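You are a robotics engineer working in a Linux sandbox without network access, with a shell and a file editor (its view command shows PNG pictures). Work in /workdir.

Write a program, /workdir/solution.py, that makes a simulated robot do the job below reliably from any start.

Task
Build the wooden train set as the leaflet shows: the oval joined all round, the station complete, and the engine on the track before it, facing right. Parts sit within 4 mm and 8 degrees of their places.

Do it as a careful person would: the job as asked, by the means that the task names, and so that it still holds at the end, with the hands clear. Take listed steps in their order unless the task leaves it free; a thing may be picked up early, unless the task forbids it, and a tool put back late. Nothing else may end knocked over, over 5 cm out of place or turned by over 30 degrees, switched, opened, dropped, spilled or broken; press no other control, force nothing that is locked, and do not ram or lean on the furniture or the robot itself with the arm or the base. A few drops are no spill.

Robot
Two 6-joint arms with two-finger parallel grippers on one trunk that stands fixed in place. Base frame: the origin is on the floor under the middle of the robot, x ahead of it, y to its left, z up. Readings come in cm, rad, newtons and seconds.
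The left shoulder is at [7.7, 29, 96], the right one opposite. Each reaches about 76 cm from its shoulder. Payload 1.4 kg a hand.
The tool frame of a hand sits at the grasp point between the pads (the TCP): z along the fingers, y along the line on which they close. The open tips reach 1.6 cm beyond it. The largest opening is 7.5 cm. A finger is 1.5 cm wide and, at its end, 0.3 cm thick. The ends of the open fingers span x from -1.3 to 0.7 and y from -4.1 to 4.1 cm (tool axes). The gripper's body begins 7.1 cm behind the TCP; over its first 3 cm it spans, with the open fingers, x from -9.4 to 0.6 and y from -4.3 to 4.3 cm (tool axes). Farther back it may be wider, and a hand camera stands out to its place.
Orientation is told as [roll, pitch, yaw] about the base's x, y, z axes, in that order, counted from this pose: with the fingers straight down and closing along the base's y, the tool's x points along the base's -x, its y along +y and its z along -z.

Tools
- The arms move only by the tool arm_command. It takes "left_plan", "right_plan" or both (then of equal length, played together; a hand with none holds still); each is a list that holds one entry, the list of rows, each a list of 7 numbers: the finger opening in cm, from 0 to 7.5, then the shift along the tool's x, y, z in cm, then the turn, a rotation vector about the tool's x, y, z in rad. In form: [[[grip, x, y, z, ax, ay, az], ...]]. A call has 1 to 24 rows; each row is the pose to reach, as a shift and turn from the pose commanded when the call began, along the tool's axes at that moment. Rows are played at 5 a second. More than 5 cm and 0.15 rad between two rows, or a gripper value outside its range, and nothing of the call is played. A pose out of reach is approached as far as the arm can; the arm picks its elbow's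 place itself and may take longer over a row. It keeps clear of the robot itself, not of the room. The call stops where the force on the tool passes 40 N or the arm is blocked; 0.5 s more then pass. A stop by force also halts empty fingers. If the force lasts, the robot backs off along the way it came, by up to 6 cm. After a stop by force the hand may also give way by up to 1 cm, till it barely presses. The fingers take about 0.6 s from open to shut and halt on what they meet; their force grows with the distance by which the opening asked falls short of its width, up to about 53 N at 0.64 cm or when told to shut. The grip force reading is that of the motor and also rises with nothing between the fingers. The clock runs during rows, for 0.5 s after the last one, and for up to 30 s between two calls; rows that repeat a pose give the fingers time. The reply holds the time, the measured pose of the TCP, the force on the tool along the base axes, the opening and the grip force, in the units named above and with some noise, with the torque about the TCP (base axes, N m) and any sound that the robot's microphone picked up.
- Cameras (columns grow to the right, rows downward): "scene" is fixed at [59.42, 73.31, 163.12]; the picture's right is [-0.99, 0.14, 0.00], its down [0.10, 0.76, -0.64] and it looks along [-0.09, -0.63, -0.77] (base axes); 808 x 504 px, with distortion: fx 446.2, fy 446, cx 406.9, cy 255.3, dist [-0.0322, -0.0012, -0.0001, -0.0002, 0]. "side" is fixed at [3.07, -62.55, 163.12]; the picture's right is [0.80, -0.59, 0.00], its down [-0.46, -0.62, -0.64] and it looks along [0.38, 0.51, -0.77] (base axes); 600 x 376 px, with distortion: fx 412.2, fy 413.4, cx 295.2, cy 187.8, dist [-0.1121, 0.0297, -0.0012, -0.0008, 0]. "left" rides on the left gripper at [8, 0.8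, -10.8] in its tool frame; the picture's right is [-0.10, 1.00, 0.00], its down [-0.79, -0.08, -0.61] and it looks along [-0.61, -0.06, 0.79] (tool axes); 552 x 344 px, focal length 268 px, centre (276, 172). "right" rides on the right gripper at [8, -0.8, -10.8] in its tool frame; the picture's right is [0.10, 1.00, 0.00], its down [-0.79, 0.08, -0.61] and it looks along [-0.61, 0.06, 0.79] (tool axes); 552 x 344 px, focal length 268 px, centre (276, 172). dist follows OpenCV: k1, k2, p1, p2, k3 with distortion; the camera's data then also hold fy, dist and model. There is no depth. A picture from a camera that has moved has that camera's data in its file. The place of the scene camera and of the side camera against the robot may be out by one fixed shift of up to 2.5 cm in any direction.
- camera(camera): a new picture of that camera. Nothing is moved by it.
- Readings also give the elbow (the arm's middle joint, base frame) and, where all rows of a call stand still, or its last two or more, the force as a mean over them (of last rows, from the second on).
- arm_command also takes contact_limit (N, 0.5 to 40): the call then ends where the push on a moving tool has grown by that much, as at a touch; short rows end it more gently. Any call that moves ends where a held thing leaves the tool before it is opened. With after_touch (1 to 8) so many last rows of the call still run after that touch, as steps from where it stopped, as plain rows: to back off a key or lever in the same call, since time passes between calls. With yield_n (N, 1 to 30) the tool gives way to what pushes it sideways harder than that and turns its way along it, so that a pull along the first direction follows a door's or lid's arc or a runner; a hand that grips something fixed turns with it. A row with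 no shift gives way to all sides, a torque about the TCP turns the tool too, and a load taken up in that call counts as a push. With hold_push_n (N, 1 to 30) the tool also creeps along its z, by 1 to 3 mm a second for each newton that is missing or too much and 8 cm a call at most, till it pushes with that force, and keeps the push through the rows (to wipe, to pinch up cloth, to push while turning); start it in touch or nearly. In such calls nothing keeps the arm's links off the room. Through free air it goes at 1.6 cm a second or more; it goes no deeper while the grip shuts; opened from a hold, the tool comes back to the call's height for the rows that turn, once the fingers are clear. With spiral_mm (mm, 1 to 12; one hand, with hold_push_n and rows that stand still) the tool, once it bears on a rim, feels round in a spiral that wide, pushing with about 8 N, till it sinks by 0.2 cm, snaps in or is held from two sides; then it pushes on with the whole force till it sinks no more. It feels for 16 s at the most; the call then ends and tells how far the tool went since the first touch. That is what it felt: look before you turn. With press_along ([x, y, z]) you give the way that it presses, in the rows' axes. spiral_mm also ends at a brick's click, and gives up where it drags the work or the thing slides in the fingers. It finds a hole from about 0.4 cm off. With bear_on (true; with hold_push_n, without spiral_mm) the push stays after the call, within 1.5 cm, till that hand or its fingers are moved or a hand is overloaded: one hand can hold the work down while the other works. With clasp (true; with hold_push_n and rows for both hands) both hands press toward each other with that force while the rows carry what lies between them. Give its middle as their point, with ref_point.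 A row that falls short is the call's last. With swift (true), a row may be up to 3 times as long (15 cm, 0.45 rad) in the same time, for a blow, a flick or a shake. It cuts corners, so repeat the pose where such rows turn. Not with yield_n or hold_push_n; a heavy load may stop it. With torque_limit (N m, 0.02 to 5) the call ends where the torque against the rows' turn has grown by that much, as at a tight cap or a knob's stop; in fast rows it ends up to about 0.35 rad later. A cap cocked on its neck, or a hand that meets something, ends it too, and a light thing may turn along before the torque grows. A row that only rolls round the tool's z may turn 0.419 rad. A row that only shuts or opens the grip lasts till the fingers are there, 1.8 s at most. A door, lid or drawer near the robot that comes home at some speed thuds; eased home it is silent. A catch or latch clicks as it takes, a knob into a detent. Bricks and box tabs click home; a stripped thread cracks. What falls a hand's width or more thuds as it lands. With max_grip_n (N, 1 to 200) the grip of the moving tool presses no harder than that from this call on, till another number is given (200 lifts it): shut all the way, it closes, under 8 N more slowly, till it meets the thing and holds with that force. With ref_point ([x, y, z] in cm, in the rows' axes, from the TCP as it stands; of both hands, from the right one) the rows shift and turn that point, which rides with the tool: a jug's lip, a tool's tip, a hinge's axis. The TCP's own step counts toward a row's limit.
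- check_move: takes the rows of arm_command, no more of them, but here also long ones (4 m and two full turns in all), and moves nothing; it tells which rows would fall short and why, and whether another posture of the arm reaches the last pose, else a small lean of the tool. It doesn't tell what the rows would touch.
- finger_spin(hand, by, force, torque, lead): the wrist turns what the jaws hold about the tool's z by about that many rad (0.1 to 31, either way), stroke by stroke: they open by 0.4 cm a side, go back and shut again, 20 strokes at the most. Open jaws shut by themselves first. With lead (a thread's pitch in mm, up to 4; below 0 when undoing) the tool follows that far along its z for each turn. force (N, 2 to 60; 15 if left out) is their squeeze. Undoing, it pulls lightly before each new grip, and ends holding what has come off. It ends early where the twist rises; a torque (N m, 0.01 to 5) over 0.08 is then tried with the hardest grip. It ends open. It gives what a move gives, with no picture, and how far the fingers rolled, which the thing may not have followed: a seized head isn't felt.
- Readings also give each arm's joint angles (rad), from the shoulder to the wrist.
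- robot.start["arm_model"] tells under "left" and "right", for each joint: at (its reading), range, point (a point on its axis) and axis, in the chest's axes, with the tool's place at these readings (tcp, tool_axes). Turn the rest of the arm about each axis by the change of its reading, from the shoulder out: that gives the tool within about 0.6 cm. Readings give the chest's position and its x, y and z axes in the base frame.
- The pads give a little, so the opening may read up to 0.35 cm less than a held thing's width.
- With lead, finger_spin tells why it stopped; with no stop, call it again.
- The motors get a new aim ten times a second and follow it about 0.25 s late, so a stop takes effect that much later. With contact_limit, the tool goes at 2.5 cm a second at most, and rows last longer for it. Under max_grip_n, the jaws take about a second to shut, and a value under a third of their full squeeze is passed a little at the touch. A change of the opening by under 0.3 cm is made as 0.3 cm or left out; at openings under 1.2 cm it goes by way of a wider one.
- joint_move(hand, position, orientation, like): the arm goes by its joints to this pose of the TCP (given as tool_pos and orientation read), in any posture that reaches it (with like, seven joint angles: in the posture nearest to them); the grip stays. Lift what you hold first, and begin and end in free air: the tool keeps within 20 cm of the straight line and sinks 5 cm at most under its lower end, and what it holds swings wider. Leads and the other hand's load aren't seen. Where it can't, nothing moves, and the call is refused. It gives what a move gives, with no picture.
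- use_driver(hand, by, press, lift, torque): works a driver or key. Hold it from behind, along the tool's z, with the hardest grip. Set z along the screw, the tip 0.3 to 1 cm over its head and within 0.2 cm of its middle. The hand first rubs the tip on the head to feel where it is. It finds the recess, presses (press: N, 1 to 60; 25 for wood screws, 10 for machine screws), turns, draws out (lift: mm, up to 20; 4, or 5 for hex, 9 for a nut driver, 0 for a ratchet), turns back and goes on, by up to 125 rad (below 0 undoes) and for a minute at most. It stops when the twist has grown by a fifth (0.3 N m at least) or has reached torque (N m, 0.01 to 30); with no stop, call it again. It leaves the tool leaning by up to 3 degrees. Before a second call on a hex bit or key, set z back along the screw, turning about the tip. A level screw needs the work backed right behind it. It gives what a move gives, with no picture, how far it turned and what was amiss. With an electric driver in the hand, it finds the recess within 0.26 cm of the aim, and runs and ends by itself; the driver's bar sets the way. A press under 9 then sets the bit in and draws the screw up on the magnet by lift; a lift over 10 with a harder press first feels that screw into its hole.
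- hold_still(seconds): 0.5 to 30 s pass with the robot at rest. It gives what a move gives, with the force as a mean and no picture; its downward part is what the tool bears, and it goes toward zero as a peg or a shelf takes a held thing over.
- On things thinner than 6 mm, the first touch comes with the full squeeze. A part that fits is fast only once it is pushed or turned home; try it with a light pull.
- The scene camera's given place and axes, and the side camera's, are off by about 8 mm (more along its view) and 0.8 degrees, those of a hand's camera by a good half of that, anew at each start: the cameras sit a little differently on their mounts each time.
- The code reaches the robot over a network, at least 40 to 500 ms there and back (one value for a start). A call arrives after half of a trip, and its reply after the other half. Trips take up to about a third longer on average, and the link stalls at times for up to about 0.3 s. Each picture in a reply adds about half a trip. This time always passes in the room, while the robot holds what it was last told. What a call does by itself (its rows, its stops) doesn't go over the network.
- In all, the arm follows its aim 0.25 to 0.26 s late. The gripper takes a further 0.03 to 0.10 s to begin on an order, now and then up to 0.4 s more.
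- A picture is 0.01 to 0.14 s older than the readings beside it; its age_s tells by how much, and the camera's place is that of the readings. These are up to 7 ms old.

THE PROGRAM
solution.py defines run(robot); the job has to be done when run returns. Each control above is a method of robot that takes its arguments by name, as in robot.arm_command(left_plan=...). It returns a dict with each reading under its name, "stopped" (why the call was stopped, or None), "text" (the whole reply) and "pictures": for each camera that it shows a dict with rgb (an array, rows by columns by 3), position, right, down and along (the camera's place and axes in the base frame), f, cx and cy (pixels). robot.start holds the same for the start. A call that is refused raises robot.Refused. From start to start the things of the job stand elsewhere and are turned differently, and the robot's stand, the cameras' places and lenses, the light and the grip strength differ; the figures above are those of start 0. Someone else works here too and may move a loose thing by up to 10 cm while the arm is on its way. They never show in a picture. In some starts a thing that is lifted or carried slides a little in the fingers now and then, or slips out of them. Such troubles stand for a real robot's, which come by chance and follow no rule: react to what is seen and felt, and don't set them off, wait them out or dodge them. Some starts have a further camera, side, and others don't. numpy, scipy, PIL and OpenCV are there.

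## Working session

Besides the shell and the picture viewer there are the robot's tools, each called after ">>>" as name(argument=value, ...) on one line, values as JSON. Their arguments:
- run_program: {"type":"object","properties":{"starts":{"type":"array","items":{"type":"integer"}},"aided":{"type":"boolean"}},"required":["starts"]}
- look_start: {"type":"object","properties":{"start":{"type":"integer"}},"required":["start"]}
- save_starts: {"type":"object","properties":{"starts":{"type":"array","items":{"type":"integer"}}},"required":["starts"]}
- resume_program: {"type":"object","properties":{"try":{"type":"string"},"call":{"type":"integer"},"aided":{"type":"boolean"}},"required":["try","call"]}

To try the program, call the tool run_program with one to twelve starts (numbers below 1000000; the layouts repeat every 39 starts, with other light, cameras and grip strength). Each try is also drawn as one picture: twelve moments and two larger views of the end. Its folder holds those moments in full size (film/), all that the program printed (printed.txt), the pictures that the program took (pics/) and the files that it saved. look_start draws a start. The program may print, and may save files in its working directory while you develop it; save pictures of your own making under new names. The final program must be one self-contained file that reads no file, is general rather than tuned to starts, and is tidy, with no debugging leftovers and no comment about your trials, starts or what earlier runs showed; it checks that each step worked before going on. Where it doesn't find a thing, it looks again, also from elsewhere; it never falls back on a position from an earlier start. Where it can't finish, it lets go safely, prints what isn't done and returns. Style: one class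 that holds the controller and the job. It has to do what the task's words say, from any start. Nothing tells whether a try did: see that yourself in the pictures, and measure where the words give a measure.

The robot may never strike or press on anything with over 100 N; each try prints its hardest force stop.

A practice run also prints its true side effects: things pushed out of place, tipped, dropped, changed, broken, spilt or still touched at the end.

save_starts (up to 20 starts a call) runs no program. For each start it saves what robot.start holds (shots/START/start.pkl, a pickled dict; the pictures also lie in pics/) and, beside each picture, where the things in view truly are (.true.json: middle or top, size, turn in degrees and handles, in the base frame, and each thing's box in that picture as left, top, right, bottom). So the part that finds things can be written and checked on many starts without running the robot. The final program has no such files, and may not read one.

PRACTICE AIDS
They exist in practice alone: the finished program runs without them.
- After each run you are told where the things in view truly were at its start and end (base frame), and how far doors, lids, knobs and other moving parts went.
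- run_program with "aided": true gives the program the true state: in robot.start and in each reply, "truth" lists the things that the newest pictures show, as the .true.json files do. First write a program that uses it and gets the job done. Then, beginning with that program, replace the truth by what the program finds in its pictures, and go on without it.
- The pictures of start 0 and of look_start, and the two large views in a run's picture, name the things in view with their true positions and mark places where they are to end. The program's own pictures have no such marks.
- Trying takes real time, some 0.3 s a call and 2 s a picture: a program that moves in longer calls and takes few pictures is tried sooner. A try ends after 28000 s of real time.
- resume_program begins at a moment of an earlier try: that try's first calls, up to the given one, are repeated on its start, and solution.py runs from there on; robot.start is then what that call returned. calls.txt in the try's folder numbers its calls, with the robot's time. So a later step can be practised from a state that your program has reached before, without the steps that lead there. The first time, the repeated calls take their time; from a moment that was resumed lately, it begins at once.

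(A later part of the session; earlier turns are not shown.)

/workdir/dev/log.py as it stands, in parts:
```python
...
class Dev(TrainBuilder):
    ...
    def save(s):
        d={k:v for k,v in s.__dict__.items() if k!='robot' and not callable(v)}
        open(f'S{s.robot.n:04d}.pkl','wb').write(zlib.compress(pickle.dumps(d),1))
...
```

```bash
cd /workdir; cat src/50_class.py
```

```text
# ---------------------------------------------------------------------------------------- the job

PART_SLOTS = 26
HOVER, SAFE_LEVEL, DRAGS, STRAY, BLOCKED = 3.0, 8.5, (7.0, 3.0), 0.24, 8.0
STATES = 60 + 6 * PART_SLOTS
# How far a part may be from where it is expected, if need be: tilt, turn, slide and rise. Only a
# camera that is near can tell the last of these.
SLACKS, NEAR = np.array([(0, 0, 0, 0), (0, 0.1, 0.6, 0), (0.06, 0.1, 0.6, 0.4)]), 30.0
# Where each hand looks from, the first place also being where it waits: x, y, z, yaw and tilt.
LOOKOUTS = ((25, 41, 21, 0, 0), (29, 42, 17, 0.9, 0.1), (42, 34, 16, 0.2, 0.35),
            (40, 17, 16, -0.5, 0.25), (26, 15, 19, -1.2, -0.1), (24, 25, 19, 1.1, 0))


class TrainBuilder:
    """The controller of both arms, its knowledge of the table, and the steps of the leaflet."""

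    def __init__(self, robot):
        self.robot = robot
        self.parts = {}
        self.looks = 0
        self.glimpses, self.hints, self.losses, self.unfound = [], [], [], []
        self.top, self.walls = np.ones(GRID, bool), np.zeros(GRID, np.float32)
        self.edge = self.site = None
        self.random = np.random.default_rng(0)
        self.occupants = [None] * len(STEPS)
        self.tallies = Counter()
        self.covariance = np.zeros((STATES, STATES))
        self.arms = []
        for index, (name, side) in enumerate(SIDES.items()):
            rows = np.arange(30 * index, 30 * index + 30)
            self.covariance[rows, rows] = ERROR_SIGMA ** 2
            self.arms.append(Record(name=name, side=side, rows=rows, errors=ERROR_MEAN.copy(),
                                    joints=np.zeros(6), aim=None, opening=FULL_OPENING, width=0.0,
                                    held=None, firm=0.0, mount=None, cloth=CLOTH_COLOUR, view=None,
                                    snags=[]))

    # --------------------------------------------------------------------------------- the filter

    @staticmethod
    def joint_errors(arm, joints):
        sag = arm.errors[SAG] * joint_loads(arm.side, joints)
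        return arm.errors[OFFSETS] + sag + arm.errors[PLAY]

    @staticmethod
    def base(arm):
        shoulder = shift(*SHOULDER * [1, arm.side, 1])
        return nudge(shoulder, arm.errors[BASE]) @ inverse(shoulder)

    def tool(self, arm, joints=None):
        """Where the tool of an arm truly is, now or at other joint readings."""
        joints = arm.joints if joints is None else joints
        return self.base(arm) @ tool_at(arm.side, joints + self.joint_errors(arm, joints))

    def camera(self, arm, joints=None):
        return self.tool(arm, joints) @ arm.mount @ nudge(np.eye(4), arm.errors[MOUNT])

    def joints_for(self, arm, tool):
        """The joint readings at which the tool is truly at a pose, or at each of many."""
        joints = solve_joints(arm.side, inverse(self.base(arm)) @ tool)
        return joints - self.joint_errors(arm, joints if joints.ndim == 1 else arm.joints)

    def tool_twists(self, arm, origin):
        """How each state of the filter moves a point that rides on the tool."""
        frames = links(arm.side, arm.joints + self.joint_errors(arm, arm.joints))
        joints = twists_about(*joint_axes(arm.side, frames), origin)
        shoulder = shift(*SHOULDER * [1, arm.side, 1])
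        twists = np.zeros((6, STATES))
        twists[:, arm.rows[:MOUNT.start]] = np.hstack(
            [joints, joints * joint_loads(arm.side, arm.joints), joints,
             frame_twists(shoulder, origin)])
        return twists

    def mount_twists(self, arm, origin):
        twists = np.zeros((6, STATES))
        twists[:, arm.rows[MOUNT]] = frame_twists(self.camera(arm), origin)
        return twists

    def sight_twists(self, arm, part):
        """How each state of the filter moves a part against the camera of an arm."""
        origin = part.pose[:3, 3]
        return (np.eye(STATES)[part.rows] - self.tool_twists(arm, origin)
                - self.mount_twists(arm, origin))

    def spread(self, twists):
        return twists @ self.covariance @ twists.T

    def measure(self, twists, noise, information, pull):
        """Takes in a measurement of some twists, given as information and pull."""
        common = self.covariance @ twists.T
        gain = common @ np.linalg.inv(np.eye(len(pull)) + information @ (twists @ common + noise))
        self.covariance -= gain @ information @ common.T
        self.covariance = (self.covariance + self.covariance.T) / 2
        change = gain @ pull
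        for arm in self.arms:
            arm.errors += change[arm.rows]
        for part in self.parts.values():
            part.pose = nudge(part.pose, change[part.rows])

    def remap(self, rows, twists):
        """Replaces some states by a linear function of all."""
        self.covariance[rows] = twists @ self.covariance
        self.covariance[:, rows] = self.covariance @ twists.T

    def loosen(self, part, tilt=0.0, yaw=0.0, slide=0.0, rise=0.0):
        self.covariance[part.rows, part.rows] += np.square([tilt, tilt, yaw, slide, slide, rise])

    def sense(self, arm, reply):
        """Takes in an arm's readings; what the hand holds goes with it."""
        joints = np.delete(reply[arm.name + "_joint angles"], 2)
        arm.width = reply[arm.name + "_width"]
        part, before = arm.held, self.tool(arm)
        if part:
            own = np.eye(STATES)[part.rows]
            self.remap(part.rows, own - self.tool_twists(arm, part.pose[:3, 3]))
        play, kept = arm.rows[PLAY], np.where(abs(joints - arm.joints) < 0.0005, 0.8, 0.0)
        self.remap(play, kept[:, None] * np.eye(STATES)[play])
        self.covariance[play, play] += (1 - kept ** 2) * JOINT_PLAY ** 2
        drift = arm.rows[OFFSETS]
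        self.covariance[drift, drift] += OFFSET_DRIFT ** 2 * abs(joints - arm.joints).max()
        arm.errors[PLAY] *= kept
        arm.joints = joints
        if part:
            motion = self.tool(arm) @ inverse(before)
            part.pose = motion @ part.pose
            self.remap(part.rows, block_diag(motion[:3, :3], motion[:3, :3]) @ own
                       + self.tool_twists(arm, part.pose[:3, 3]))
            self.loosen(part, 0.003, 0.002, 0.01, 0.01)

    def add_part(self, kind, shape, pose):
        free = [slot for slot in range(PART_SLOTS) if slot not in self.parts]
        slot = free[0] if free else min(self.parts, key=lambda key: self.parts[key].sightings)
        part = Record(kind=kind, shape=shape, pose=pose, slot=slot, seen=-1, missed=-1, sightings=0,
                      rows=np.arange(60 + 6 * slot, 66 + 6 * slot), resting=False, doubts=0,
                      lamps=0.0)
        self.parts[slot] = part
        self.remap(part.rows, np.zeros((6, STATES)))
        return part

    def forget(self, part):
        if self.known(part):
            del self.parts[part.slot]
            if part.sightings > 1:
                self.losses.append(middle(part.shape, part.pose) * [1, 1, 0])

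    def known(self, part):
        return self.parts.get(part.slot) is part

    def holder(self, part):
        return next((arm for arm in self.arms if arm.held is part), None)

    def rest(self, part, gate=14.0):
        """Takes a part to stand on the table, if that agrees with what is known of it."""
        upright = flat(*part.pose[:2, 3], yaw_of(part.pose))
        track = [other for other in self.others(part) if other.shape.edges is not None]
        inner_sole = (part.shape.sole + part.shape.centre * [1, 1, 0]) / 2
        if clearance(self.standing(track), upright, inner_sole) < 0:
            return
        gap = twist_to(upright, part.pose)[[0, 1, 5]]
        twists = np.eye(STATES)[part.rows[[0, 1, 5]]]
        doubt = self.spread(twists) + variances(0.01, 0.01, 0.08)
        if gap @ np.linalg.solve(doubt, gap) < gate:
            information = np.linalg.inv(variances(0.002, 0.002, 0.01))
            self.measure(twists, 0, information, information @ gap)
            part.resting = True

    # ------------------------------------------------------------------------------------- seeing

    def view_of(self, arm, picture):
        """A hand camera's picture, balanced on the cloth and with the hand itself masked."""
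        cloth = cloth_colour(picture["rgb"])
        arm.cloth = arm.cloth if cloth is None else cloth
        colour = cv2.GaussianBlur(picture["rgb"].astype(np.float32), (0, 0), 0.6)
        colour *= CLOTH_COLOUR / arm.cloth
        view = Record(pose=self.camera(arm), focal=picture["f"], colour=colour,
                      centre=np.array([picture["cx"], picture["cy"]]) - 0.5,
                      labels=paint_labels(colour))
        hand = finger_solids(arm.width) + [palm_solid(arm.width)]
        view.hidden = grow(cover(view, hand, self.tool(arm)), 3)
        return view

    def find_mount(self, arm):
        """Finds where a hand's camera sits by the open fingers in its first picture."""
        start, picture = self.robot.start, self.robot.start["pictures"][arm.name]
        self.sense(arm, start)
        tool, camera = shift(*start[arm.name + "_tool_pos"]), shift(*picture["position"])
        tool[:3, :3] = Rotation.from_euler("xyz", start[arm.name + "_orientation"]).as_matrix()
        camera[:3, :3] = Rotation.from_matrix(
            np.c_[picture["right"], picture["down"], picture["along"]]).as_matrix()
        arm.mount = inverse(tool @ DOWN) @ camera
        view, tool = self.view_of(arm, picture), self.tool(arm)
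        view.hidden[:] = np.arange(len(view.hidden))[:, None] > 1.25 * view.centre[1]
        fingers = model(finger_solids(arm.width), BLACK)
        twists = -self.mount_twists(arm, tool[:3, 3])
        fit = fit_model(view, fingers, tool, self.spread(twists), reach=30)
        fit = fit and fit_model(view, fingers, tool, self.spread(twists), start=fit.pose, reach=6)
        if fit and fit.quality > 0.5:
            self.measure(twists, variances([0.004] * 3, [0.04] * 3), fit.information, fit.pull)

    def look(self, arm, widely=True):
        """Takes a picture with a hand's camera and brings the known parts up to date with it.
        Looking widely also takes in new ones."""
        picture = self.robot.camera(camera=arm.name)["pictures"][arm.name]
        arm.view = view = self.view_of(arm, picture)
        self.looks += 1
        eye = view.pose[:3, 3]
        for part in sorted(self.parts.values(), key=lambda part: (
                part.shape.edges is None, np.linalg.norm(part.pose[:3, 3] - eye))):
            self.track(arm, view, part)
        if self.site is not None and not arm.held:
            self.find_seated(arm, view)
        if widely or self.missing():
            self.detect(arm, view)
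        if self.site is not None:
            self.take_stock()
        return view

    def screens(self, view, shape, pose, part=None):
        """What may hide some of a shape in a picture: other parts, and the robot's trunk."""
        pixels = project(view, carry(pose, shape.points))
        trunk = [([TRUNK_SOLID], np.eye(4))] if view.pose[0, 3] < TRUNK[1][0] + 4 else []
        return trunk + [
            (other.shape.solids, other.pose) for other in self.others(part)
            if self.present(view, other)
            and boxes_meet(pixels, project(view, carry(other.pose, other.shape.points)))]

    def present(self, view, part):
        """Whether a part is before the camera, and has not just been sought there in vain."""
        return depth(view, part.pose[:3, 3]) > 3 and (part.missed < self.looks or self.holder(part))

    def track(self, arm, view, part):
        """Fits a known part in a picture; it is forgotten if it is plainly gone."""
        view.pose = self.camera(arm)
        shape, held = part.shape, self.holder(part)
        centre = middle(shape, part.pose)
        distance, ray = depth(view, centre), centre - view.pose[:3, 3]
        steepness = 1 if shape.edges is None or held else -ray[2] / np.linalg.norm(ray)
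        if (distance < 4 or np.linalg.norm(ray) > SIGHT or steepness < min(0.3, distance / 80)
                or abs(project(view, centre) / view.centre - 1).max() > 1.6):
            return
        others = self.screens(view, shape, part.pose, part)
        sight = in_sight(view, model_edges(view, shape, part.pose)[0], others).mean()
        if sight < (0.45 if distance > 25 else 0.25 if shape.edges is None else 0.15):
            return
        seated = any(part is other for other in self.occupants)
        slacks = SLACKS[:3 if distance < NEAR and steepness > 0.45 else 2]
        if seated and part.kind == "post" and self.occupants[-1]:
            return
        if sight < 0.35 or seated and part.kind in ("signal", "tree", "post"):
            slacks = SLACKS[:1]
        if len(slacks) == 3 and not (part.resting or held or seated):
            self.loosen(part, 0.03, 0, 0, 0.1)
        twists, scale = self.sight_twists(arm, part), view.focal / distance
        blur, stretch = (2 / scale, 0.02) if shape.edges is None else (1 / scale, 0.003)
        noise = block_diag(0.005 * blur ** 2 * np.eye(3),
                           0.08 * blur ** 2 * np.eye(3) + stretch ** 2 * np.outer(ray, ray))
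        least = 0.5 if held or part.kind == "station" else 0.6 if shape.edges is None else 0.7
        spread = self.spread(twists) + noise
        fit, overlap = refit(view, shape, part.pose, spread, others, slacks, least)
        if fit:
            self.loosen(part, *fit.slack)
            part.resting &= not fit.slack[0]
            self.measure(twists, noise, fit.information, fit.pull)
            part.seen, part.quality = self.looks, fit.quality
            part.sightings += 1
            if not part.resting and not held:
                self.rest(part)
            if not (part.resting or held or seated) and part.pose[2, 2] < np.cos(0.08):
                self.try_level(view, part, others)
            if shape is MODELS["signal"] and not held:
                self.find_lamps(view, part, fit.pose, others)
        elif not (seated and distance > NEAR and overlap > 0.5):
            part.missed = self.looks
            if (sight > 0.6 and steepness > 0.3 and overlap < (0.08 if seated else 0.35)
                    and not held and bare_share(view, shape, part.pose) > 0.35):
                self.forget(part)

    def try_level(self, view, part, others):
        """Takes a part that seems to lean to stand level, if that fits a picture better."""
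        level = flat(*part.pose[:2, 3], yaw_of(part.pose))
        fit = refit(view, part.shape, level, SEAT_SPREAD, others, SLACKS[:2], part.quality)[0]
        if fit:
            part.pose = fit.pose
            self.loosen(part, 0.05, 0.05, 0.3, 0.3)
            self.rest(part)

    @staticmethod
    def find_lamps(view, signal, pose, others):
        """Weighs up which two faces of the signal bear the lamps, and turns its model to suit."""
        faces = pose @ turn(2, np.arange(4) * PI / 2)
        lamps = carry(faces, [RED_LAMP])[:, 0]
        toward = view.pose[:3, 3] - lamps
        distances = np.linalg.norm(toward, axis=1)
        facing = -(faces[:, :3, 1] * toward).sum(1) / distances
        red = lookup(view.colour @ PAINT_MIX[RED], project(view, lamps), 0) > 35
        clear = in_sight(view, lamps, others) & (facing > 0.3)
        signal.lamps += (clear * np.where(red, 2, -1) * facing * 20 / distances) @ [1, -1, 1, -1]
        if signal.lamps < 0:
            signal.pose = signal.pose @ turn(2, -np.copysign(PI / 2, signal.pose[0, 0]))
            signal.lamps *= -1

    def find_seated(self, arm, view):
        """Looks in the seats of finished steps for parts that have been lost from sight."""
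        for step, part in zip(STEPS, self.occupants):
            pose = self.site @ step.pose
            if (self.tallies["done", step.index] and (not part or part.missed == self.looks)
                    and 4 < depth(view, pose[:3, 3]) < NEAR + 10):
                others = [screen for screen in self.screens(view, step.shape, pose)
                          if screen[0] is not step.shape.solids
                          or np.linalg.norm(screen[1][:3, 3] - pose[:3, 3]) > 3.5]
                fit = refit(view, step.shape, pose, SEAT_SPREAD, others, SLACKS[:1], 0.75)[0]
                if fit and fit.sight > 0.5:
                    self.enrol(arm, view, step.kind, step.shape, fit.pose)

    def explained(self, view, key):
        """The pixels in which no new part of a paint is to be sought. One that has gone astray
        during the work may lie on the track or the platform."""
        astray = self.site is not None and key in [MODELS[kind].key for kind in self.missing()]
        mask = view.hidden.copy()
        for part in self.parts.values():
            if self.present(view, part):
                solids = [body for body in part.shape.solids
                          if not astray or body.paint == key or body.paint not in (WOOD, BLUE)]
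                mask |= grow(cover(view, solids, part.pose), 2)
        return mask

    def detect(self, arm, view):
        """Adds the parts that a picture shows and that are not yet known."""
        view.pose = self.camera(arm)
        for key in (BLUE, WOOD, RED, YELLOW, LEAF, WHITE):
            known = self.explained(view, key)
            mask = ((view.labels == key) & ~known).astype(np.uint8)
            mask = cv2.morphologyEx(mask, cv2.MORPH_OPEN, np.ones((2, 2), np.uint8), anchor=(0, 0))
            if key == WHITE:
                mask = cv2.morphologyEx(mask, cv2.MORPH_TOPHAT, np.ones((27, 27), np.uint8))
            ground = (view.labels == CLOTH) | known ^ self.explained(view, None)
            for blob in blobs(mask, ground, known):
                place = at_height(view, blob.centre, 1.5)
                if self.identify(arm, view, (view.labels == key) & ~known, key, blob):
                    view.pose = self.camera(arm)
                    known = self.explained(view, key)
                elif blob.area * (depth(view, place) / view.focal) ** 2 > 2:
                    self.hints.append(place)

    def identify(self, arm, view, mask, key, blob):
        """Tries each kind of part of a paint, turned all ways, on a patch of that paint."""
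        shapes, grounds = list(MODELS.items()), [0.0]
        if self.site is not None:
            shapes += [(kind, shape) for kind in self.missing() for shape in TOPPLED.get(kind, ())]
            chart = widen(self.standing(), 1.0)
            grounds += [top for top in (TRACK_TOP, PLATFORM_TOP)
                        if abs(chart[cells(at_height(view, blob.centre, top + 1))] - top) < 0.3]
        best = Record(merit=0.0)
        for (kind, shape), ground in product(shapes, grounds):
            for pose in guess_poses(view, shape, mask, blob, ground) if shape.key == key else ():
                fit = fit_guess(view, shape, pose, self.screens(view, shape, pose))
                if fit and fit.quality > 0.7 and (fit.sight > 0.55 and fit.matches > 25
                                                  or kind == "station" and fit.matches > 120):
                    overlap = match_template(view, shape, fit.pose, mask, 0)[0]
                    merit = fit.quality + overlap + 0.3 * fit.sight - 0.01 * fit.surprise
                    centre = middle(shape, fit.pose)
                    if overlap > 0.5 and merit > best.merit and self.at_hand(centre, key):
                        best = Record(merit=merit, pose=fit.pose, kind=kind, shape=shape)
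        return self.enrol(arm, view, best.kind, best.shape, best.pose) if best.merit else None

    def at_hand(self, point, key):
        """Whether a point is within reach. Something white must also be on the open table, or it
        is the edge of the leaflet."""
        away = np.linalg.norm(abs(point[:2]) - SHOULDER[:2])
        return away < REACH + 3 and (key != WHITE or grow(self.top, 4)[cells(point)])

    def enrol(self, arm, view, kind, shape, pose):
        """Takes in a part that a picture shows, in place of older notions of what is there."""
        for other in list(self.parts.values()):
            gap = np.linalg.norm(middle(other.shape, other.pose) - middle(shape, pose))
            kinds, same = (kind, other.kind), other.shape.key == shape.key
            if np.linalg.norm(other.pose[:3, 3] - pose[:3, 3]) < 3.5 or same and gap < 3.5:
                if (kinds == ("straight", "station") or same and self.holder(other)
                        or kind == other.kind and other.seen == self.looks and gap < 1.2):
                    return None
                if kinds == ("station", "straight") or same and other.seen < self.looks:
                    self.forget(other)
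        part, (x, y) = self.add_part(kind, shape, pose), pose[:2, 3]
        if shape.folds == ROUND:
            part.pose = pose @ turn(2, np.arctan2(y - np.sign(y) * SHOULDER[1], x - SHOULDER[0])
                                    - yaw_of(pose))
        elif shape is MODELS["signal"]:
            part.pose = pose @ turn(2, wrap(yaw_of(pose), PI / 2) - PI / 2 - yaw_of(pose))
        self.remap(part.rows, self.tool_twists(arm, pose[:3, 3]))
        self.loosen(part, 0.05, 0.1, 0.5, 0.5)
        if depth(view, pose[:3, 3]) > NEAR:
            self.rest(part, np.inf)
        self.track(arm, view, part)
        if part.seen < self.looks:
            self.forget(part)
            return None
        return part

    # ------------------------------------------------------------------------------------- moving

    def play(self, arm, aims, pace=1.0):
        """Commands an arm through some joint angles, in rows as long as they may be."""
        rows = [arm.aim]
        for aim in aims:
            tools = tool_at(arm.side, np.linspace(rows[-1], aim, 11))
            steps = inverse(tools[:-1]) @ tools[1:]
            length = max(np.linalg.norm(steps[:, :3, 3], axis=1).max() / 4.5,
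                         Rotation.from_matrix(steps[:, :3, :3]).magnitude().max() / 0.135)
            rows += list(np.linspace(rows[-1], aim, int(10 * length / pace) + 2)[1:])
        for first in range(1, len(rows), 20):
            batch = np.array(rows[first:first + 20])
            steps = inverse(tool_at(arm.side, arm.aim)) @ tool_at(arm.side, batch)
            plan = np.c_[np.full(len(batch), arm.opening), steps[:, :3, 3],
                         Rotation.from_matrix(steps[:, :3, :3]).as_rotvec()]
            reply = self.robot.arm_command(**{arm.name + "_plan": [plan.tolist()]})
            self.sense(arm, reply)
            arm.aim = batch[-1]
            if reply["stopped"] or abs(arm.aim - arm.joints).max() > 0.15:
                arm.aim = arm.joints
                raise RuntimeError(f"the {arm.name} arm was stopped: {reply['stopped']}")

    def follow(self, arm, path, pace=1.0):
        """Moves an arm through joint readings; the commands lead them by the joints' friction."""
        changes = np.diff([arm.joints] + list(path), axis=0)
        aims = list(path + DEAD_BAND * np.tanh(changes / 0.0035))
        self.play(arm, aims + aims[-1:] * (3 if aims[-1][2] < BENT_ELBOW else 0), pace)

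    def jump(self, arm, joints):
        """Sends an arm through free air to joint angles, after which its command is known."""
        tool = tool_at(arm.side, joints)
        self.sense(arm, self.robot.joint_move(
            hand=arm.name, position=(tool[:3, 3] + [0, 0, TABLE_HEIGHT]).tolist(),
            orientation=Rotation.from_matrix((tool @ DOWN)[:3, :3]).as_euler("xyz").tolist(),
            like=np.insert(joints, 2, 0).tolist()))
        arm.aim = joints

    def grip(self, arm, opening):
        arm.opening = opening
        self.play(arm, [arm.aim] * 2)

    @staticmethod
    def lookout(arm, index):
        x, y, z, yaw, tilt = LOOKOUTS[index]
        tool = shift(x, arm.side * y, z) @ turn(2, arm.side * yaw) @ turn(1, -tilt) @ DOWN
        return solve_joints(arm.side, tool)

    def survey(self):
        """Looks over the table with both hands, charts it and picks the site for the oval."""
        for arm in self.arms:
            self.jump(arm, self.lookout(arm, 0))
        for arm in self.arms:
            self.grip(arm, 0.0)
            for index in (5, 4, 3, 2, 1, 0):
                self.follow(arm, [self.lookout(arm, index)])
                self.glimpse(arm)
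        self.chart_table()
        self.search()
        self.chart_table()
        self.choose_site()

    def glimpse(self, arm):
        """Looks, and keeps the cloth in the picture for the chart of the table."""
        view = self.look(arm)
        cloth = ~grow((view.labels != CLOTH) | view.hidden, 1)
        self.glimpses.append(
            Record(arm=arm, joints=arm.joints, focal=view.focal, centre=view.centre, cloth=cloth))

    def chart_table(self):
        """Charts the open table top, the frame of its near edge, and what stands round it."""
        cloth = relief((part.shape, part.pose) for part in self.parts.values()) > 0
        for glimpse in self.glimpses:
            glimpse.pose = self.camera(glimpse.arm, glimpse.joints)
            cloth |= seen_from_above(glimpse, glimpse.cloth)
        cloth = grow(~grow(~cloth, 3), 3)
        self.top = ~grow(~grow(cloth, 24), 24)
        places = np.stack(np.indices(GRID), -1) * CELL + CORNER
        yaws = np.radians(np.arange(-35, 35, 0.5))
        frames = turn(2, yaws)[:, :2, :2]
        bounds = np.percentile(places[::4, ::4][self.top[::4, ::4]] @ frames, (1, 99), axis=1)
        best = ((bounds[1] - bounds[0]) @ [1, 0.5]).argmin()
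        ahead, aside = np.moveaxis(places @ frames[best], -1, 0)
        near, right, left = bounds[0, best, 0], bounds[0, best, 1], bounds[1, best, 1]
        self.edge = flat(near / np.cos(yaws[best]), 0, yaws[best])
        walls = ~self.top & (ahead > near + 25) & (aside > right + 3) & (aside < left - 3)
        self.walls = np.float32(40) * (walls | (aside < right - 7))
```

```bash
cd /workdir; cat > strip.py <<'E'
import glob,sys
from PIL import Image, ImageDraw
run=sys.argv[1]; lo,hi=int(sys.argv[2]),int(sys.argv[3]); cols=int(sys.argv[4]) if len(sys.argv)>4 else 5
step=int(sys.argv[5]) if len(sys.argv)>5 else 1
n=lambda f:int(f.split('/')[-1].split('_')[0])
fs=[f for f in sorted(glob.glob(f'runs/{run}/pics/*.png'),key=n) if lo<=n(f)<=hi and ('left' in f or 'right' in f)][::step]
W=1400//cols;H=W*344//552
M=Image.new('RGB',(W*cols,H*((len(fs)+cols-1)//cols)))
for k,f in enumerate(fs):
    im=Image.open(f).convert('RGB').rotate(180).resize((W,H))
    ImageDraw.Draw(im).text((2,2),f.split('/')[-1][:-4],fill=(255,255,0))
    M.paste(im,((k%cols)*W,(k//cols)*H))
M.save('v/s.png');print(len(fs))
E
python3 strip.py 045_start216 285 360 5; cat dev/log.py | head -80; cat dev/rec.py dev/main.py; ls dev
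```

```text
29
import traceback
np.set_printoptions(precision=2,suppress=True,linewidth=170)
def reshape(p):
    S=[MODELS[p.kind]]+TOPPLED.get(p.kind,[])
    return S[int(p.shape)] if isinstance(p.shape,int) else min(S,key=lambda x:abs(x.centre-p.shape.centre).sum())
class Dev(TrainBuilder):
    def note(s,tag,arm,part,goal):
        g=twist_to(part.pose,goal)
        print(f'  [{s.robot.n}] {tag} {part.kind} {arm.name[0]} d={(g[3:]*10).round(1)} rot={np.degrees(g[:3]).round(1)} q={part.quality:.2f} w={arm.width}')
    def say(s,*a): print(f'[{s.robot.n} t={s.robot.t:.0f}]',*[round(x,2) if isinstance(x,float) else x for x in a])
    def look(s,arm,widely=True):
        d=dict(arms=[Record(**{**a.__dict__,'view':None,'held':a.held and a.held.slot}) for a in s.arms],parts={k:Record(**{**p.__dict__,'shape':[x is p.shape for x in [MODELS[p.kind]]+TOPPLED.get(p.kind,[])].index(True)}) for k,p in s.parts.items()},covariance=s.covariance,looks=s.looks,site=s.site,walls=None)
        open(f'K{s.robot.n+1:04d}.pkl','wb').write(pickle.dumps(d))
        v=super().look(arm,widely)
        im=(255*np.clip(v.colour/255,0,1)**.8).astype('u1');im=cv2.resize(im,None,fx=2,fy=2,interpolation=cv2.INTER_CUBIC)
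        for p in s.parts.values():
            if depth(v,p.pose[:3,3])<4: continue
            px=project(v,model_edges(v,p.shape,p.pose)[0])*2+.5;col=(255,0,255) if p.seen==s.looks else (0,255,255)
            for q in np.rint(px).astype(int):
                if 0<=q[0]<1103 and 0<=q[1]<687: im[q[1]:q[1]+2,q[0]:q[0]+2]=col
        cv2.imwrite(f'L{s.robot.n:04d}.jpg',im[::-1,::-1,::-1],[cv2.IMWRITE_JPEG_QUALITY,85])
        return v
    def save(s):
        d={k:v for k,v in s.__dict__.items() if k!='robot' and not callable(v)}
        open(f'S{s.robot.n:04d}.pkl','wb').write(zlib.compress(pickle.dumps(d),1))
    def load(s,path):
        s.__dict__.update(pickle.loads(zlib.decompress(open(path,'rb').read())))
        for p in s.parts.values(): p.shape=reshape(p);p.__dict__.setdefault('doubts',0);p.__dict__.setdefault('missed',-1)
        s.__dict__.setdefault('losses',[])
        s.robot.n=int(path[-8:-4]);open('off','w').write(str(s.robot.n))
    def report(s):
        out=[]
        for st in STEPS:
            p=s.occupants[st.index]
            if p:
                m=misfit(p.shape,p.pose,s.site@st.pose);out.append('%s %.1f/%.1f/%.0f'%(st.kind[:3],m.middle*10,m.height*10,np.degrees(m.yaw)))
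            else: out.append(st.kind.upper())
        s.say('END',', '.join(out))
import pickle, time, sys, zlib
class Rec:
    """records every call"""
    def __init__(s, robot):
        s.r=robot; s.Refused=robot.Refused; s.start=robot.start; s.f=open('calls.pkl','wb'); s.n=0; s.t=0; s.truth=robot.start.get('truth'); s.last=robot.start
        st=dict(robot.start); st['pictures']={k:v for k,v in st['pictures'].items() if k in ('left','right')}
        pickle.dump(('start',{},st),s.f)
    def __getattr__(s,name):
        def call(**kw):
            r=getattr(s.r,name)(**kw); s.n+=1; s.t=r.get('time_s',s.t); s.truth=r.get('truth',s.truth)
            if 'time_s' in r: s.last=r
            pickle.dump((name,kw,r),s.f); s.f.flush(); return r
        return call
def run(robot):
    import contextlib
    b=Dev(Rec(robot));cv2.setNumThreads(1)
    with open('log.txt','w',buffering=1) as f, contextlib.redirect_stdout(f):
        try:
            if robot.start['time_s']>0: b.load(open('/workdir/resume.txt').read().strip());b.carry_on()
            else: b.build()
        except Exception: traceback.print_exc(file=sys.stdout)
        b.save()
        if b.site is not None: b.report()
    L=open('log.txt').read().splitlines()
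    print(sum('Setback' in l for l in L),'retries;',L[-2][:100] if 'Error' in L[-2] else '',L[-1][:330])
drop.py
e1.py
e2.py
e3.py
exp.py
log.py
main.py
rec.py
survey.py
```

View /workdir/v/s.png

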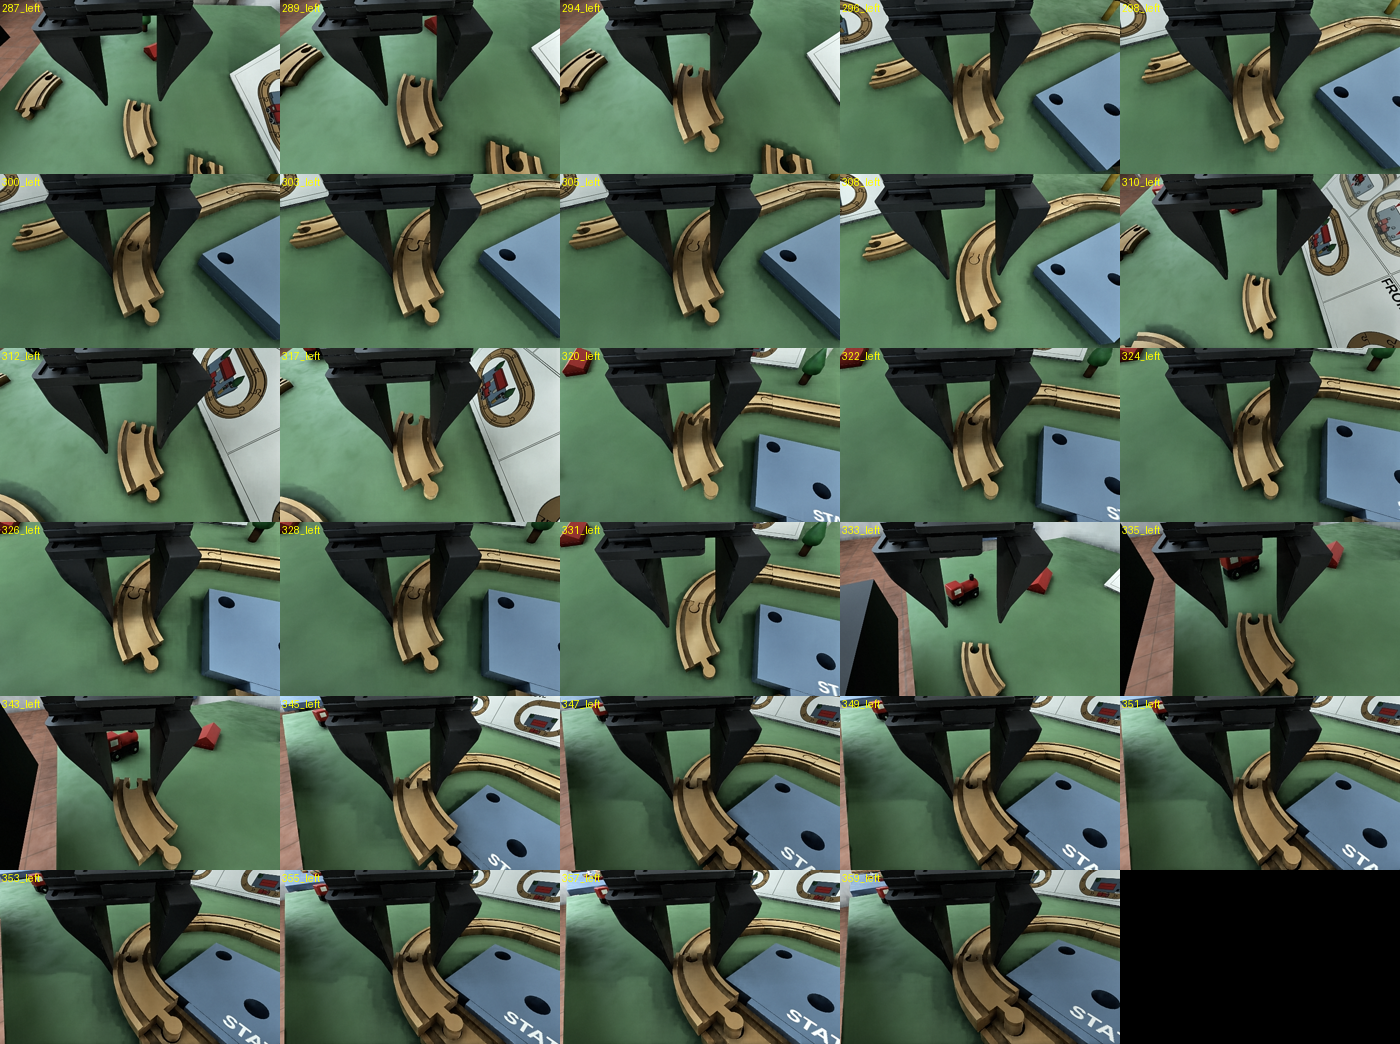

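```bash
cd /workdir; tail -22 runs/045_start216/calls.txt; ls runs/045_start216 runs/045_start216/pics | tail -8; cat replay.py | head -50; cat lg.sh
```

```text
339 427.5 s joint_move
340 427.7 s camera
341 429.2 s arm_command
342 430.1 s joint_move
343 430.3 s camera
344 431.9 s arm_command
345 432.8 s joint_move
346 432.9 s camera
347 434.6 s arm_command
348 435.5 s joint_move
349 435.7 s camera
350 437.2 s arm_command
351 438.1 s joint_move
352 438.3 s camera
353 439.9 s arm_command
354 440.8 s joint_move
355 441.1 s camera
356 445.3 s arm_command
357 446.6 s arm_command
358 447.9 s arm_command
359 448.1 s camera
360 454.9 s arm_command
390_left.json
390_left.png
393_left.json
393_left.png
396_left.json
396_left.png
400_left.json
400_left.png
from dv import *
def reshape(p):
    S=[MODELS[p.kind]]+TOPPLED.get(p.kind,[])
    return S[int(p.shape)] if isinstance(p.shape,int) else min(S,key=lambda x:abs(x.centre-p.shape.centre).sum())
def load(path):
    f=open(path+'/calls.pkl','rb');L=[]
    while True:
        try: L.append(pickle.load(f))
        except EOFError: return L
class Fake:
    class Refused(Exception): pass
    def __init__(s,path): s.L=load(path);s.start=s.L[0][2];s.i=0
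    def __getattr__(s,name):
        def call(**kw):
            s.i+=1;n,k,r=s.L[s.i];assert n==name,(n,name,s.i);return r
        return call
def overlay(b,v,flip=True):
    im=(255*np.clip(v.colour/255,0,1)**.8).astype('u1')
    for p in b.parts.values():
        if depth(v,p.pose[:3,3])<4: continue
        px=project(v,model_edges(v,p.shape,p.pose)[0]);col=(255,0,255) if p.seen==b.looks else (0,255,255)
        for q in np.rint(px).astype(int):
            if 0<=q[0]<552 and 0<=q[1]<344: im[q[1],q[0]]=col
    return im[::-1,::-1]
import zlib,glob,os
def state(path):
    b=TrainBuilder(None);b.__dict__.update(pickle.loads(zlib.decompress(open(path,'rb').read())))
    for p in b.parts.values(): p.shape=reshape(p)
    b.__dict__.setdefault('unfound',[])
    return b
class Stop(Exception): pass
def upto(run,n):
    """builder replayed to just before call n (needs unchanged decisions)"""
    r=glob.glob('/workdir/runs/'+run+'*')[0];S=[f for f in sorted(glob.glob(r+'/S*.pkl')) if int(f[-8:-4])<n][-1]
    b=state(S);L=load(r);n0=int(S[-8:-4]);off=int(open(r+'/off').read()) if os.path.exists(r+'/off') else 0
    class F:
        Refused=Stop;i=n0
        def __getattr__(s,name):
            def call(**kw):
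                s.i+=1
                if s.i==n: raise Stop
                k,_,rep=L[s.i-off];assert k==name,(k,name,s.i);return rep
            return call
    b.robot=F();b.note=b.say=b.save=lambda *a:None
    try: b.carry_on()
    except Stop: pass
    return b,L[n-off][2]
_L={}
def snap(run,n):
    """builder just before look n, ready for b.look(arm)"""
#!/bin/bash
grep -v '^  \[' /workdir/runs/$1*/log.txt | grep -v 'search \[' | tail -${2:-30} | cut -c1-${3:-130}
```

View /workdir/runs/045_start216/film.png

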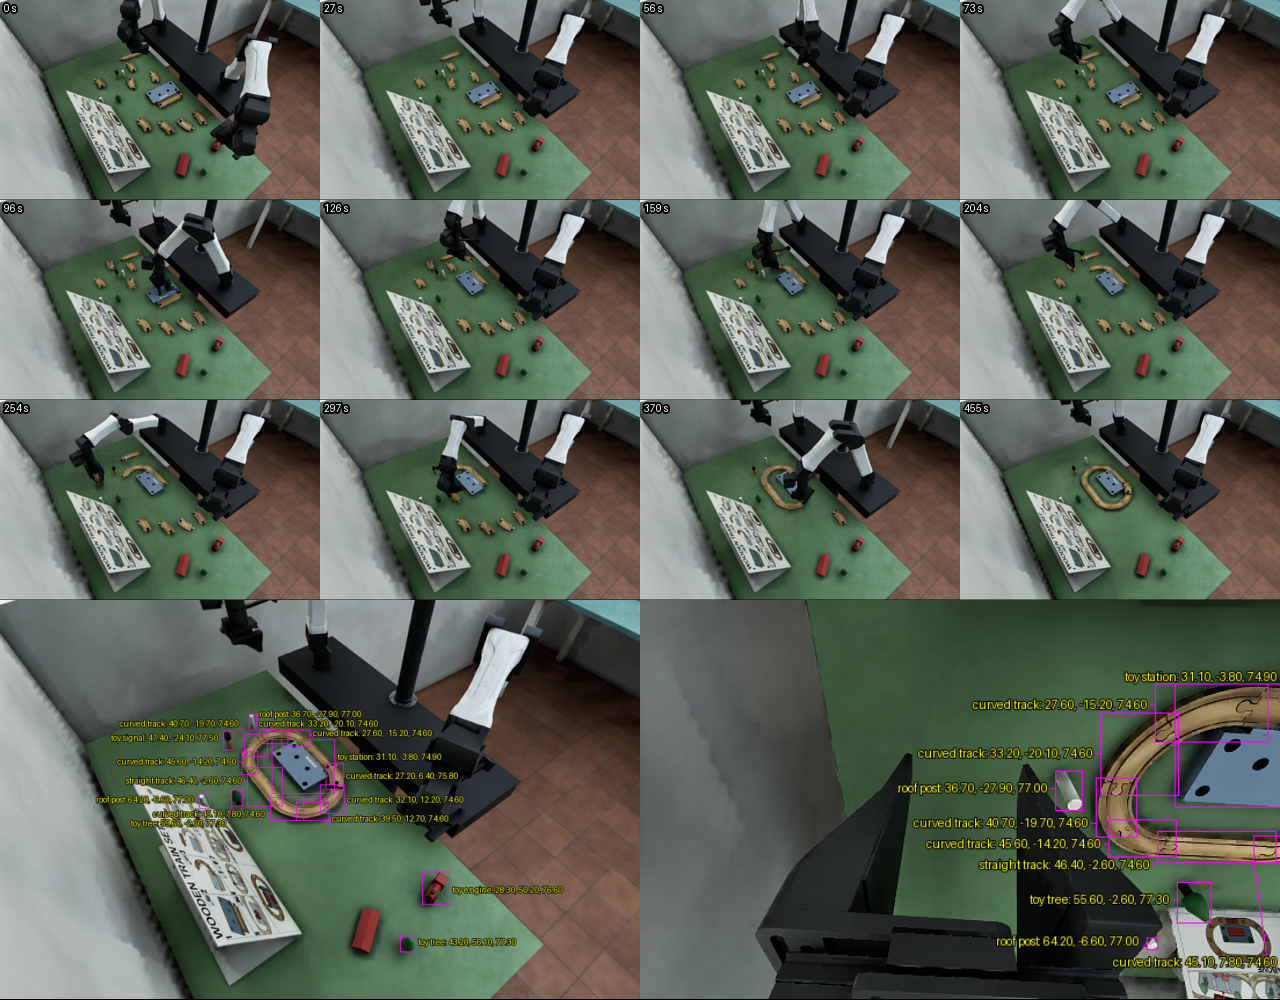

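```bash
cd /workdir; python3 strip.py 045_start216 357 400 4; sed -n 312,340p runs/045_start216/calls.txt | tr '\n' ';'
```

```text
16
312 400.8 s camera;313 403.0 s arm_command;314 403.2 s camera;315 405.9 s arm_command;316 406.1 s camera;317 408.4 s arm_command;318 408.6 s camera;319 409.7 s arm_command;320 410.0 s camera;321 411.5 s arm_command;322 411.7 s camera;323 413.1 s arm_command;324 413.3 s camera;325 414.6 s arm_command;326 414.8 s camera;327 416.6 s arm_command;328 416.8 s camera;329 417.9 s arm_command;330 418.8 s joint_move;331 418.9 s camera;332 420.7 s arm_command;333 421.6 s joint_move;334 421.9 s camera;335 423.9 s arm_command;336 424.8 s joint_move;337 425.0 s camera;338 426.6 s arm_command;339 427.5 s joint_move;340 427.7 s camera;
```

View /workdir/v/s.png

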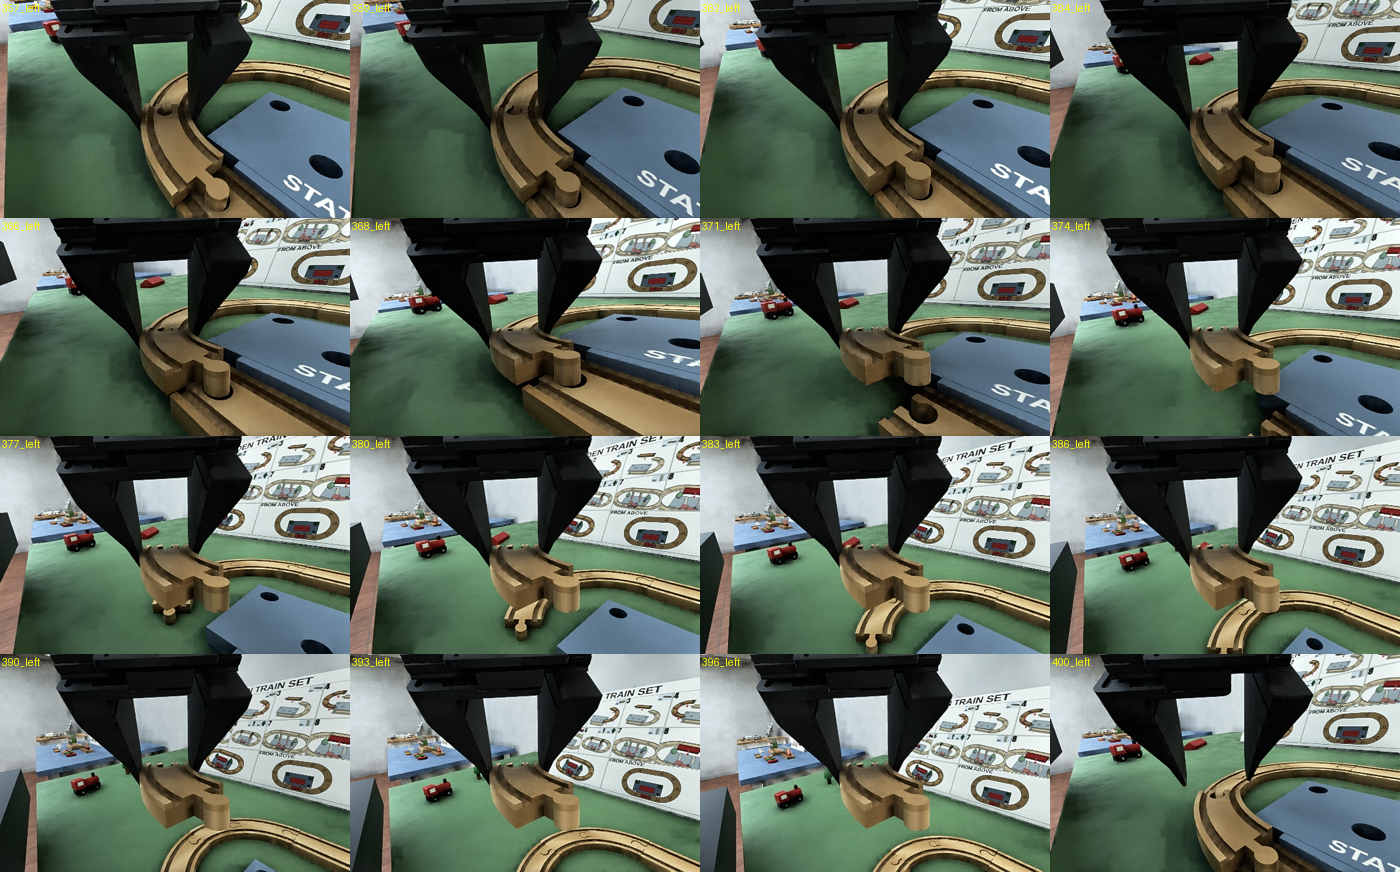

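```bash
cd /workdir; grep -n -v -E "s (arm_command|camera|joint_move)$" runs/045_start211/calls.txt | head; python3 - <<'E'
import re
L=[l.split() for l in open('/workdir/runs/045_start211/calls.txt')]
print([(l[0],l[1]) for l in L if l[3]=='joint_move'][:14])
E
grep -l "lost curve\|lost straight" runs/*/log.txt | wc -l; grep -h "lost curve\|lost straight" runs/*/log.txt | wc -l; grep -h "\] lost " runs/*/log.txt | awk '{print $4}' | sort | uniq -c; ls runs/*/log.txt | wc -l; grep -l "not to be found" runs/*/log.txt runs/*/printed.txt; sed -n 1,120p src/20_arm.py | grep -n -A3 "^JOINT_\|^def awkward\|^REACH"
```

```text
[('1', '1.7'), ('2', '3.1'), ('95', '157.2'), ('144', '222.3'), ('378', '721.5'), ('392', '742.7'), ('773', '1489.7'), ('881', '1730.9'), ('935', '1846.6'), ('991', '1964.8'), ('1050', '2099.7'), ('1105', '2223.4'), ('1164', '2361.2')]
18
19
     14 curve
      3 engine
      8 post
      3 roof
      4 signal
      2 station
      5 straight
      8 tree
92
runs/022_start2/log.txt
runs/027_start40/log.txt
runs/027_start43/log.txt
runs/030_start44/log.txt
runs/036_start26/log.txt
runs/036_start30/log.txt
runs/038_start35/log.txt
runs/045_start211/printed.txt
9:JOINT_LOW = np.array([-2.4, -1.45, 0.42, -1.48, 0.15, -2.0])
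10:JOINT_HIGH = np.array([2.4, 1.95, 2.98, 1.48, 2.99, 2.0])
11-LINK_MASSES = np.array([1.5, 1.0, 0.45, 0.9])
12-DEAD_BAND = np.array([0.0027, 0.007, 0.0035, 0.0025, 0.0023, 0.0038])
13:JOINT_PLAY = np.array([0.0022, 0.0008, 0.0008, 0.0008, 0.0015, 0.0015])
14-OFFSET_DRIFT = 0.0006
15-# With a straighter elbow the arm gets soft, and at last its friction reads as a hard push.
16-BENT_ELBOW, STIFF_ELBOW = 0.95, 0.65
--
113:def awkwardness(side, joints):
114-    """A cost for being near a joint's limit, the robot's body or full stretch."""
115-    room, body = joint_room(joints), body_room(side, joints)
116-    stretch = (BENT_ELBOW - joints[..., 2]).clip(0)
```

```bash
cd /workdir; cat > strip2.py <<'E'
import glob,sys,json
from PIL import Image, ImageDraw
run=sys.argv[1]; n=lambda f:int(f.split('/')[-1].split('_')[0])
allf=[f for f in sorted(glob.glob(f'runs/{run}/pics/*.png'),key=n) if ('left' in f or 'right' in f) and n(f)>0]
calls=[int(l.split()[0]) for l in open(f'runs/{run}/calls.txt') if l.split()[3]=='camera']
assert len(calls)==len(allf),(len(calls),len(allf))
pick=[]
for c in map(int,sys.argv[2].split(',')):
    i=next(k for k,x in enumerate(calls) if x>c)
    pick+=[(calls[k],allf[k]) for k in range(i-1,i+int(sys.argv[3])-1)]
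cols=int(sys.argv[3]);W=1400//cols;H=W*344//552
M=Image.new('RGB',(W*cols,H*((len(pick)+cols-1)//cols)))
for k,(c,f) in enumerate(pick):
    im=Image.open(f).convert('RGB').rotate(180).resize((W,H))
    ImageDraw.Draw(im).text((2,2),f'call {c} '+f.split('/')[-1][:-4],fill=(255,255,0))
    M.paste(im,((k%cols)*W,(k//cols)*H))
M.save('v/s.png')
E
python3 strip2.py 045_start211 144,378,392 4; sed -n '136,146p;370,380p;386,394p' runs/045_start211/calls.txt | tr '\n' ';'; sed -n 1,200p src/40_vision.py | grep -n "^def " ; grep -n "^def " src/40_vision.py src/45_leaflet.py | tail -22
```

```text
136 212.1 s arm_command;137 213.1 s arm_command;138 214.5 s arm_command;139 216.4 s arm_command;140 217.8 s arm_command;141 218.1 s camera;142 220.2 s arm_command;143 221.2 s arm_command;144 222.3 s joint_move;145 224.0 s arm_command;146 224.2 s camera;370 710.4 s arm_command;371 711.4 s arm_command;372 712.4 s arm_command;373 714.3 s arm_command;374 715.5 s arm_command;375 715.8 s camera;376 719.5 s arm_command;377 720.5 s arm_command;378 721.5 s joint_move;379 723.4 s arm_command;380 723.7 s camera;386 734.2 s arm_command;387 736.1 s arm_command;388 737.5 s arm_command;389 737.8 s camera;390 740.1 s arm_command;391 741.7 s arm_command;392 742.7 s joint_move;393 745.6 s arm_command;394 745.9 s camera;7:def cloth_colour(rgb):
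14:def paint_labels(colour):
31:def project(view, points):
36:def rays(view, pixels):
42:def depth(view, points):
46:def at_height(view, pixel, height):
52:def lookup(image, pixels, outside):
59:def entry_depths(view, solids, pose, pixels):
71:def fill(canvas, pixels, value):
76:def grow(mask, pixels):
80:def cover(view, solids, pose):
88:def outline(view, solids, pose):
117:def model_edges(view, shape, pose):
131:def in_sight(view, points, others):
141:def best_peaks(slope, offsets, allowed, reach):
152:def find_edges(view, points, normals, paints, reach):
177:def edge_motion(view, points, normals, origin):
184:def fit_model(view, shape, expected, spread, others=(), start=None, reach=4.0):
src/40_vision.py:177:def edge_motion(view, points, normals, origin):
src/40_vision.py:184:def fit_model(view, shape, expected, spread, others=(), start=None, reach=4.0):
src/40_vision.py:221:def fit_guess(view, shape, guess, others):
src/40_vision.py:229:def match_template(view, shape, pose, mask, reach):
src/40_vision.py:255:def refit(view, shape, expected, spread, others, slacks, least):
src/40_vision.py:277:def bare_share(view, shape, pose):
src/40_vision.py:283:def blobs(mask, ground, unknown):
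src/40_vision.py:298:def boxes_meet(a, b):
src/40_vision.py:303:def guess_poses(view, shape, mask, blob, ground):
src/40_vision.py:333:def cells(points):
src/40_vision.py:339:def seen_from_above(view, mask):
src/40_vision.py:352:def relief(placed):
src/40_vision.py:361:def widen(chart, margin):
src/40_vision.py:366:def with_headroom(chart):
src/40_vision.py:371:def clearance(chart, poses, points):
src/45_leaflet.py:11:def joined(kind, previous, pose, slack=JOINT_SLACK):
src/45_leaflet.py:16:def leaflet():
src/45_leaflet.py:36:def alike(shape, pose):
src/45_leaflet.py:41:def joint_centre(kind, sign):
src/45_leaflet.py:46:def laid_on(anchors, targets):
src/45_leaflet.py:53:def nearest_alike(shape, goal, pose):
src/45_leaflet.py:61:def misfit(shape, pose, goal):
```

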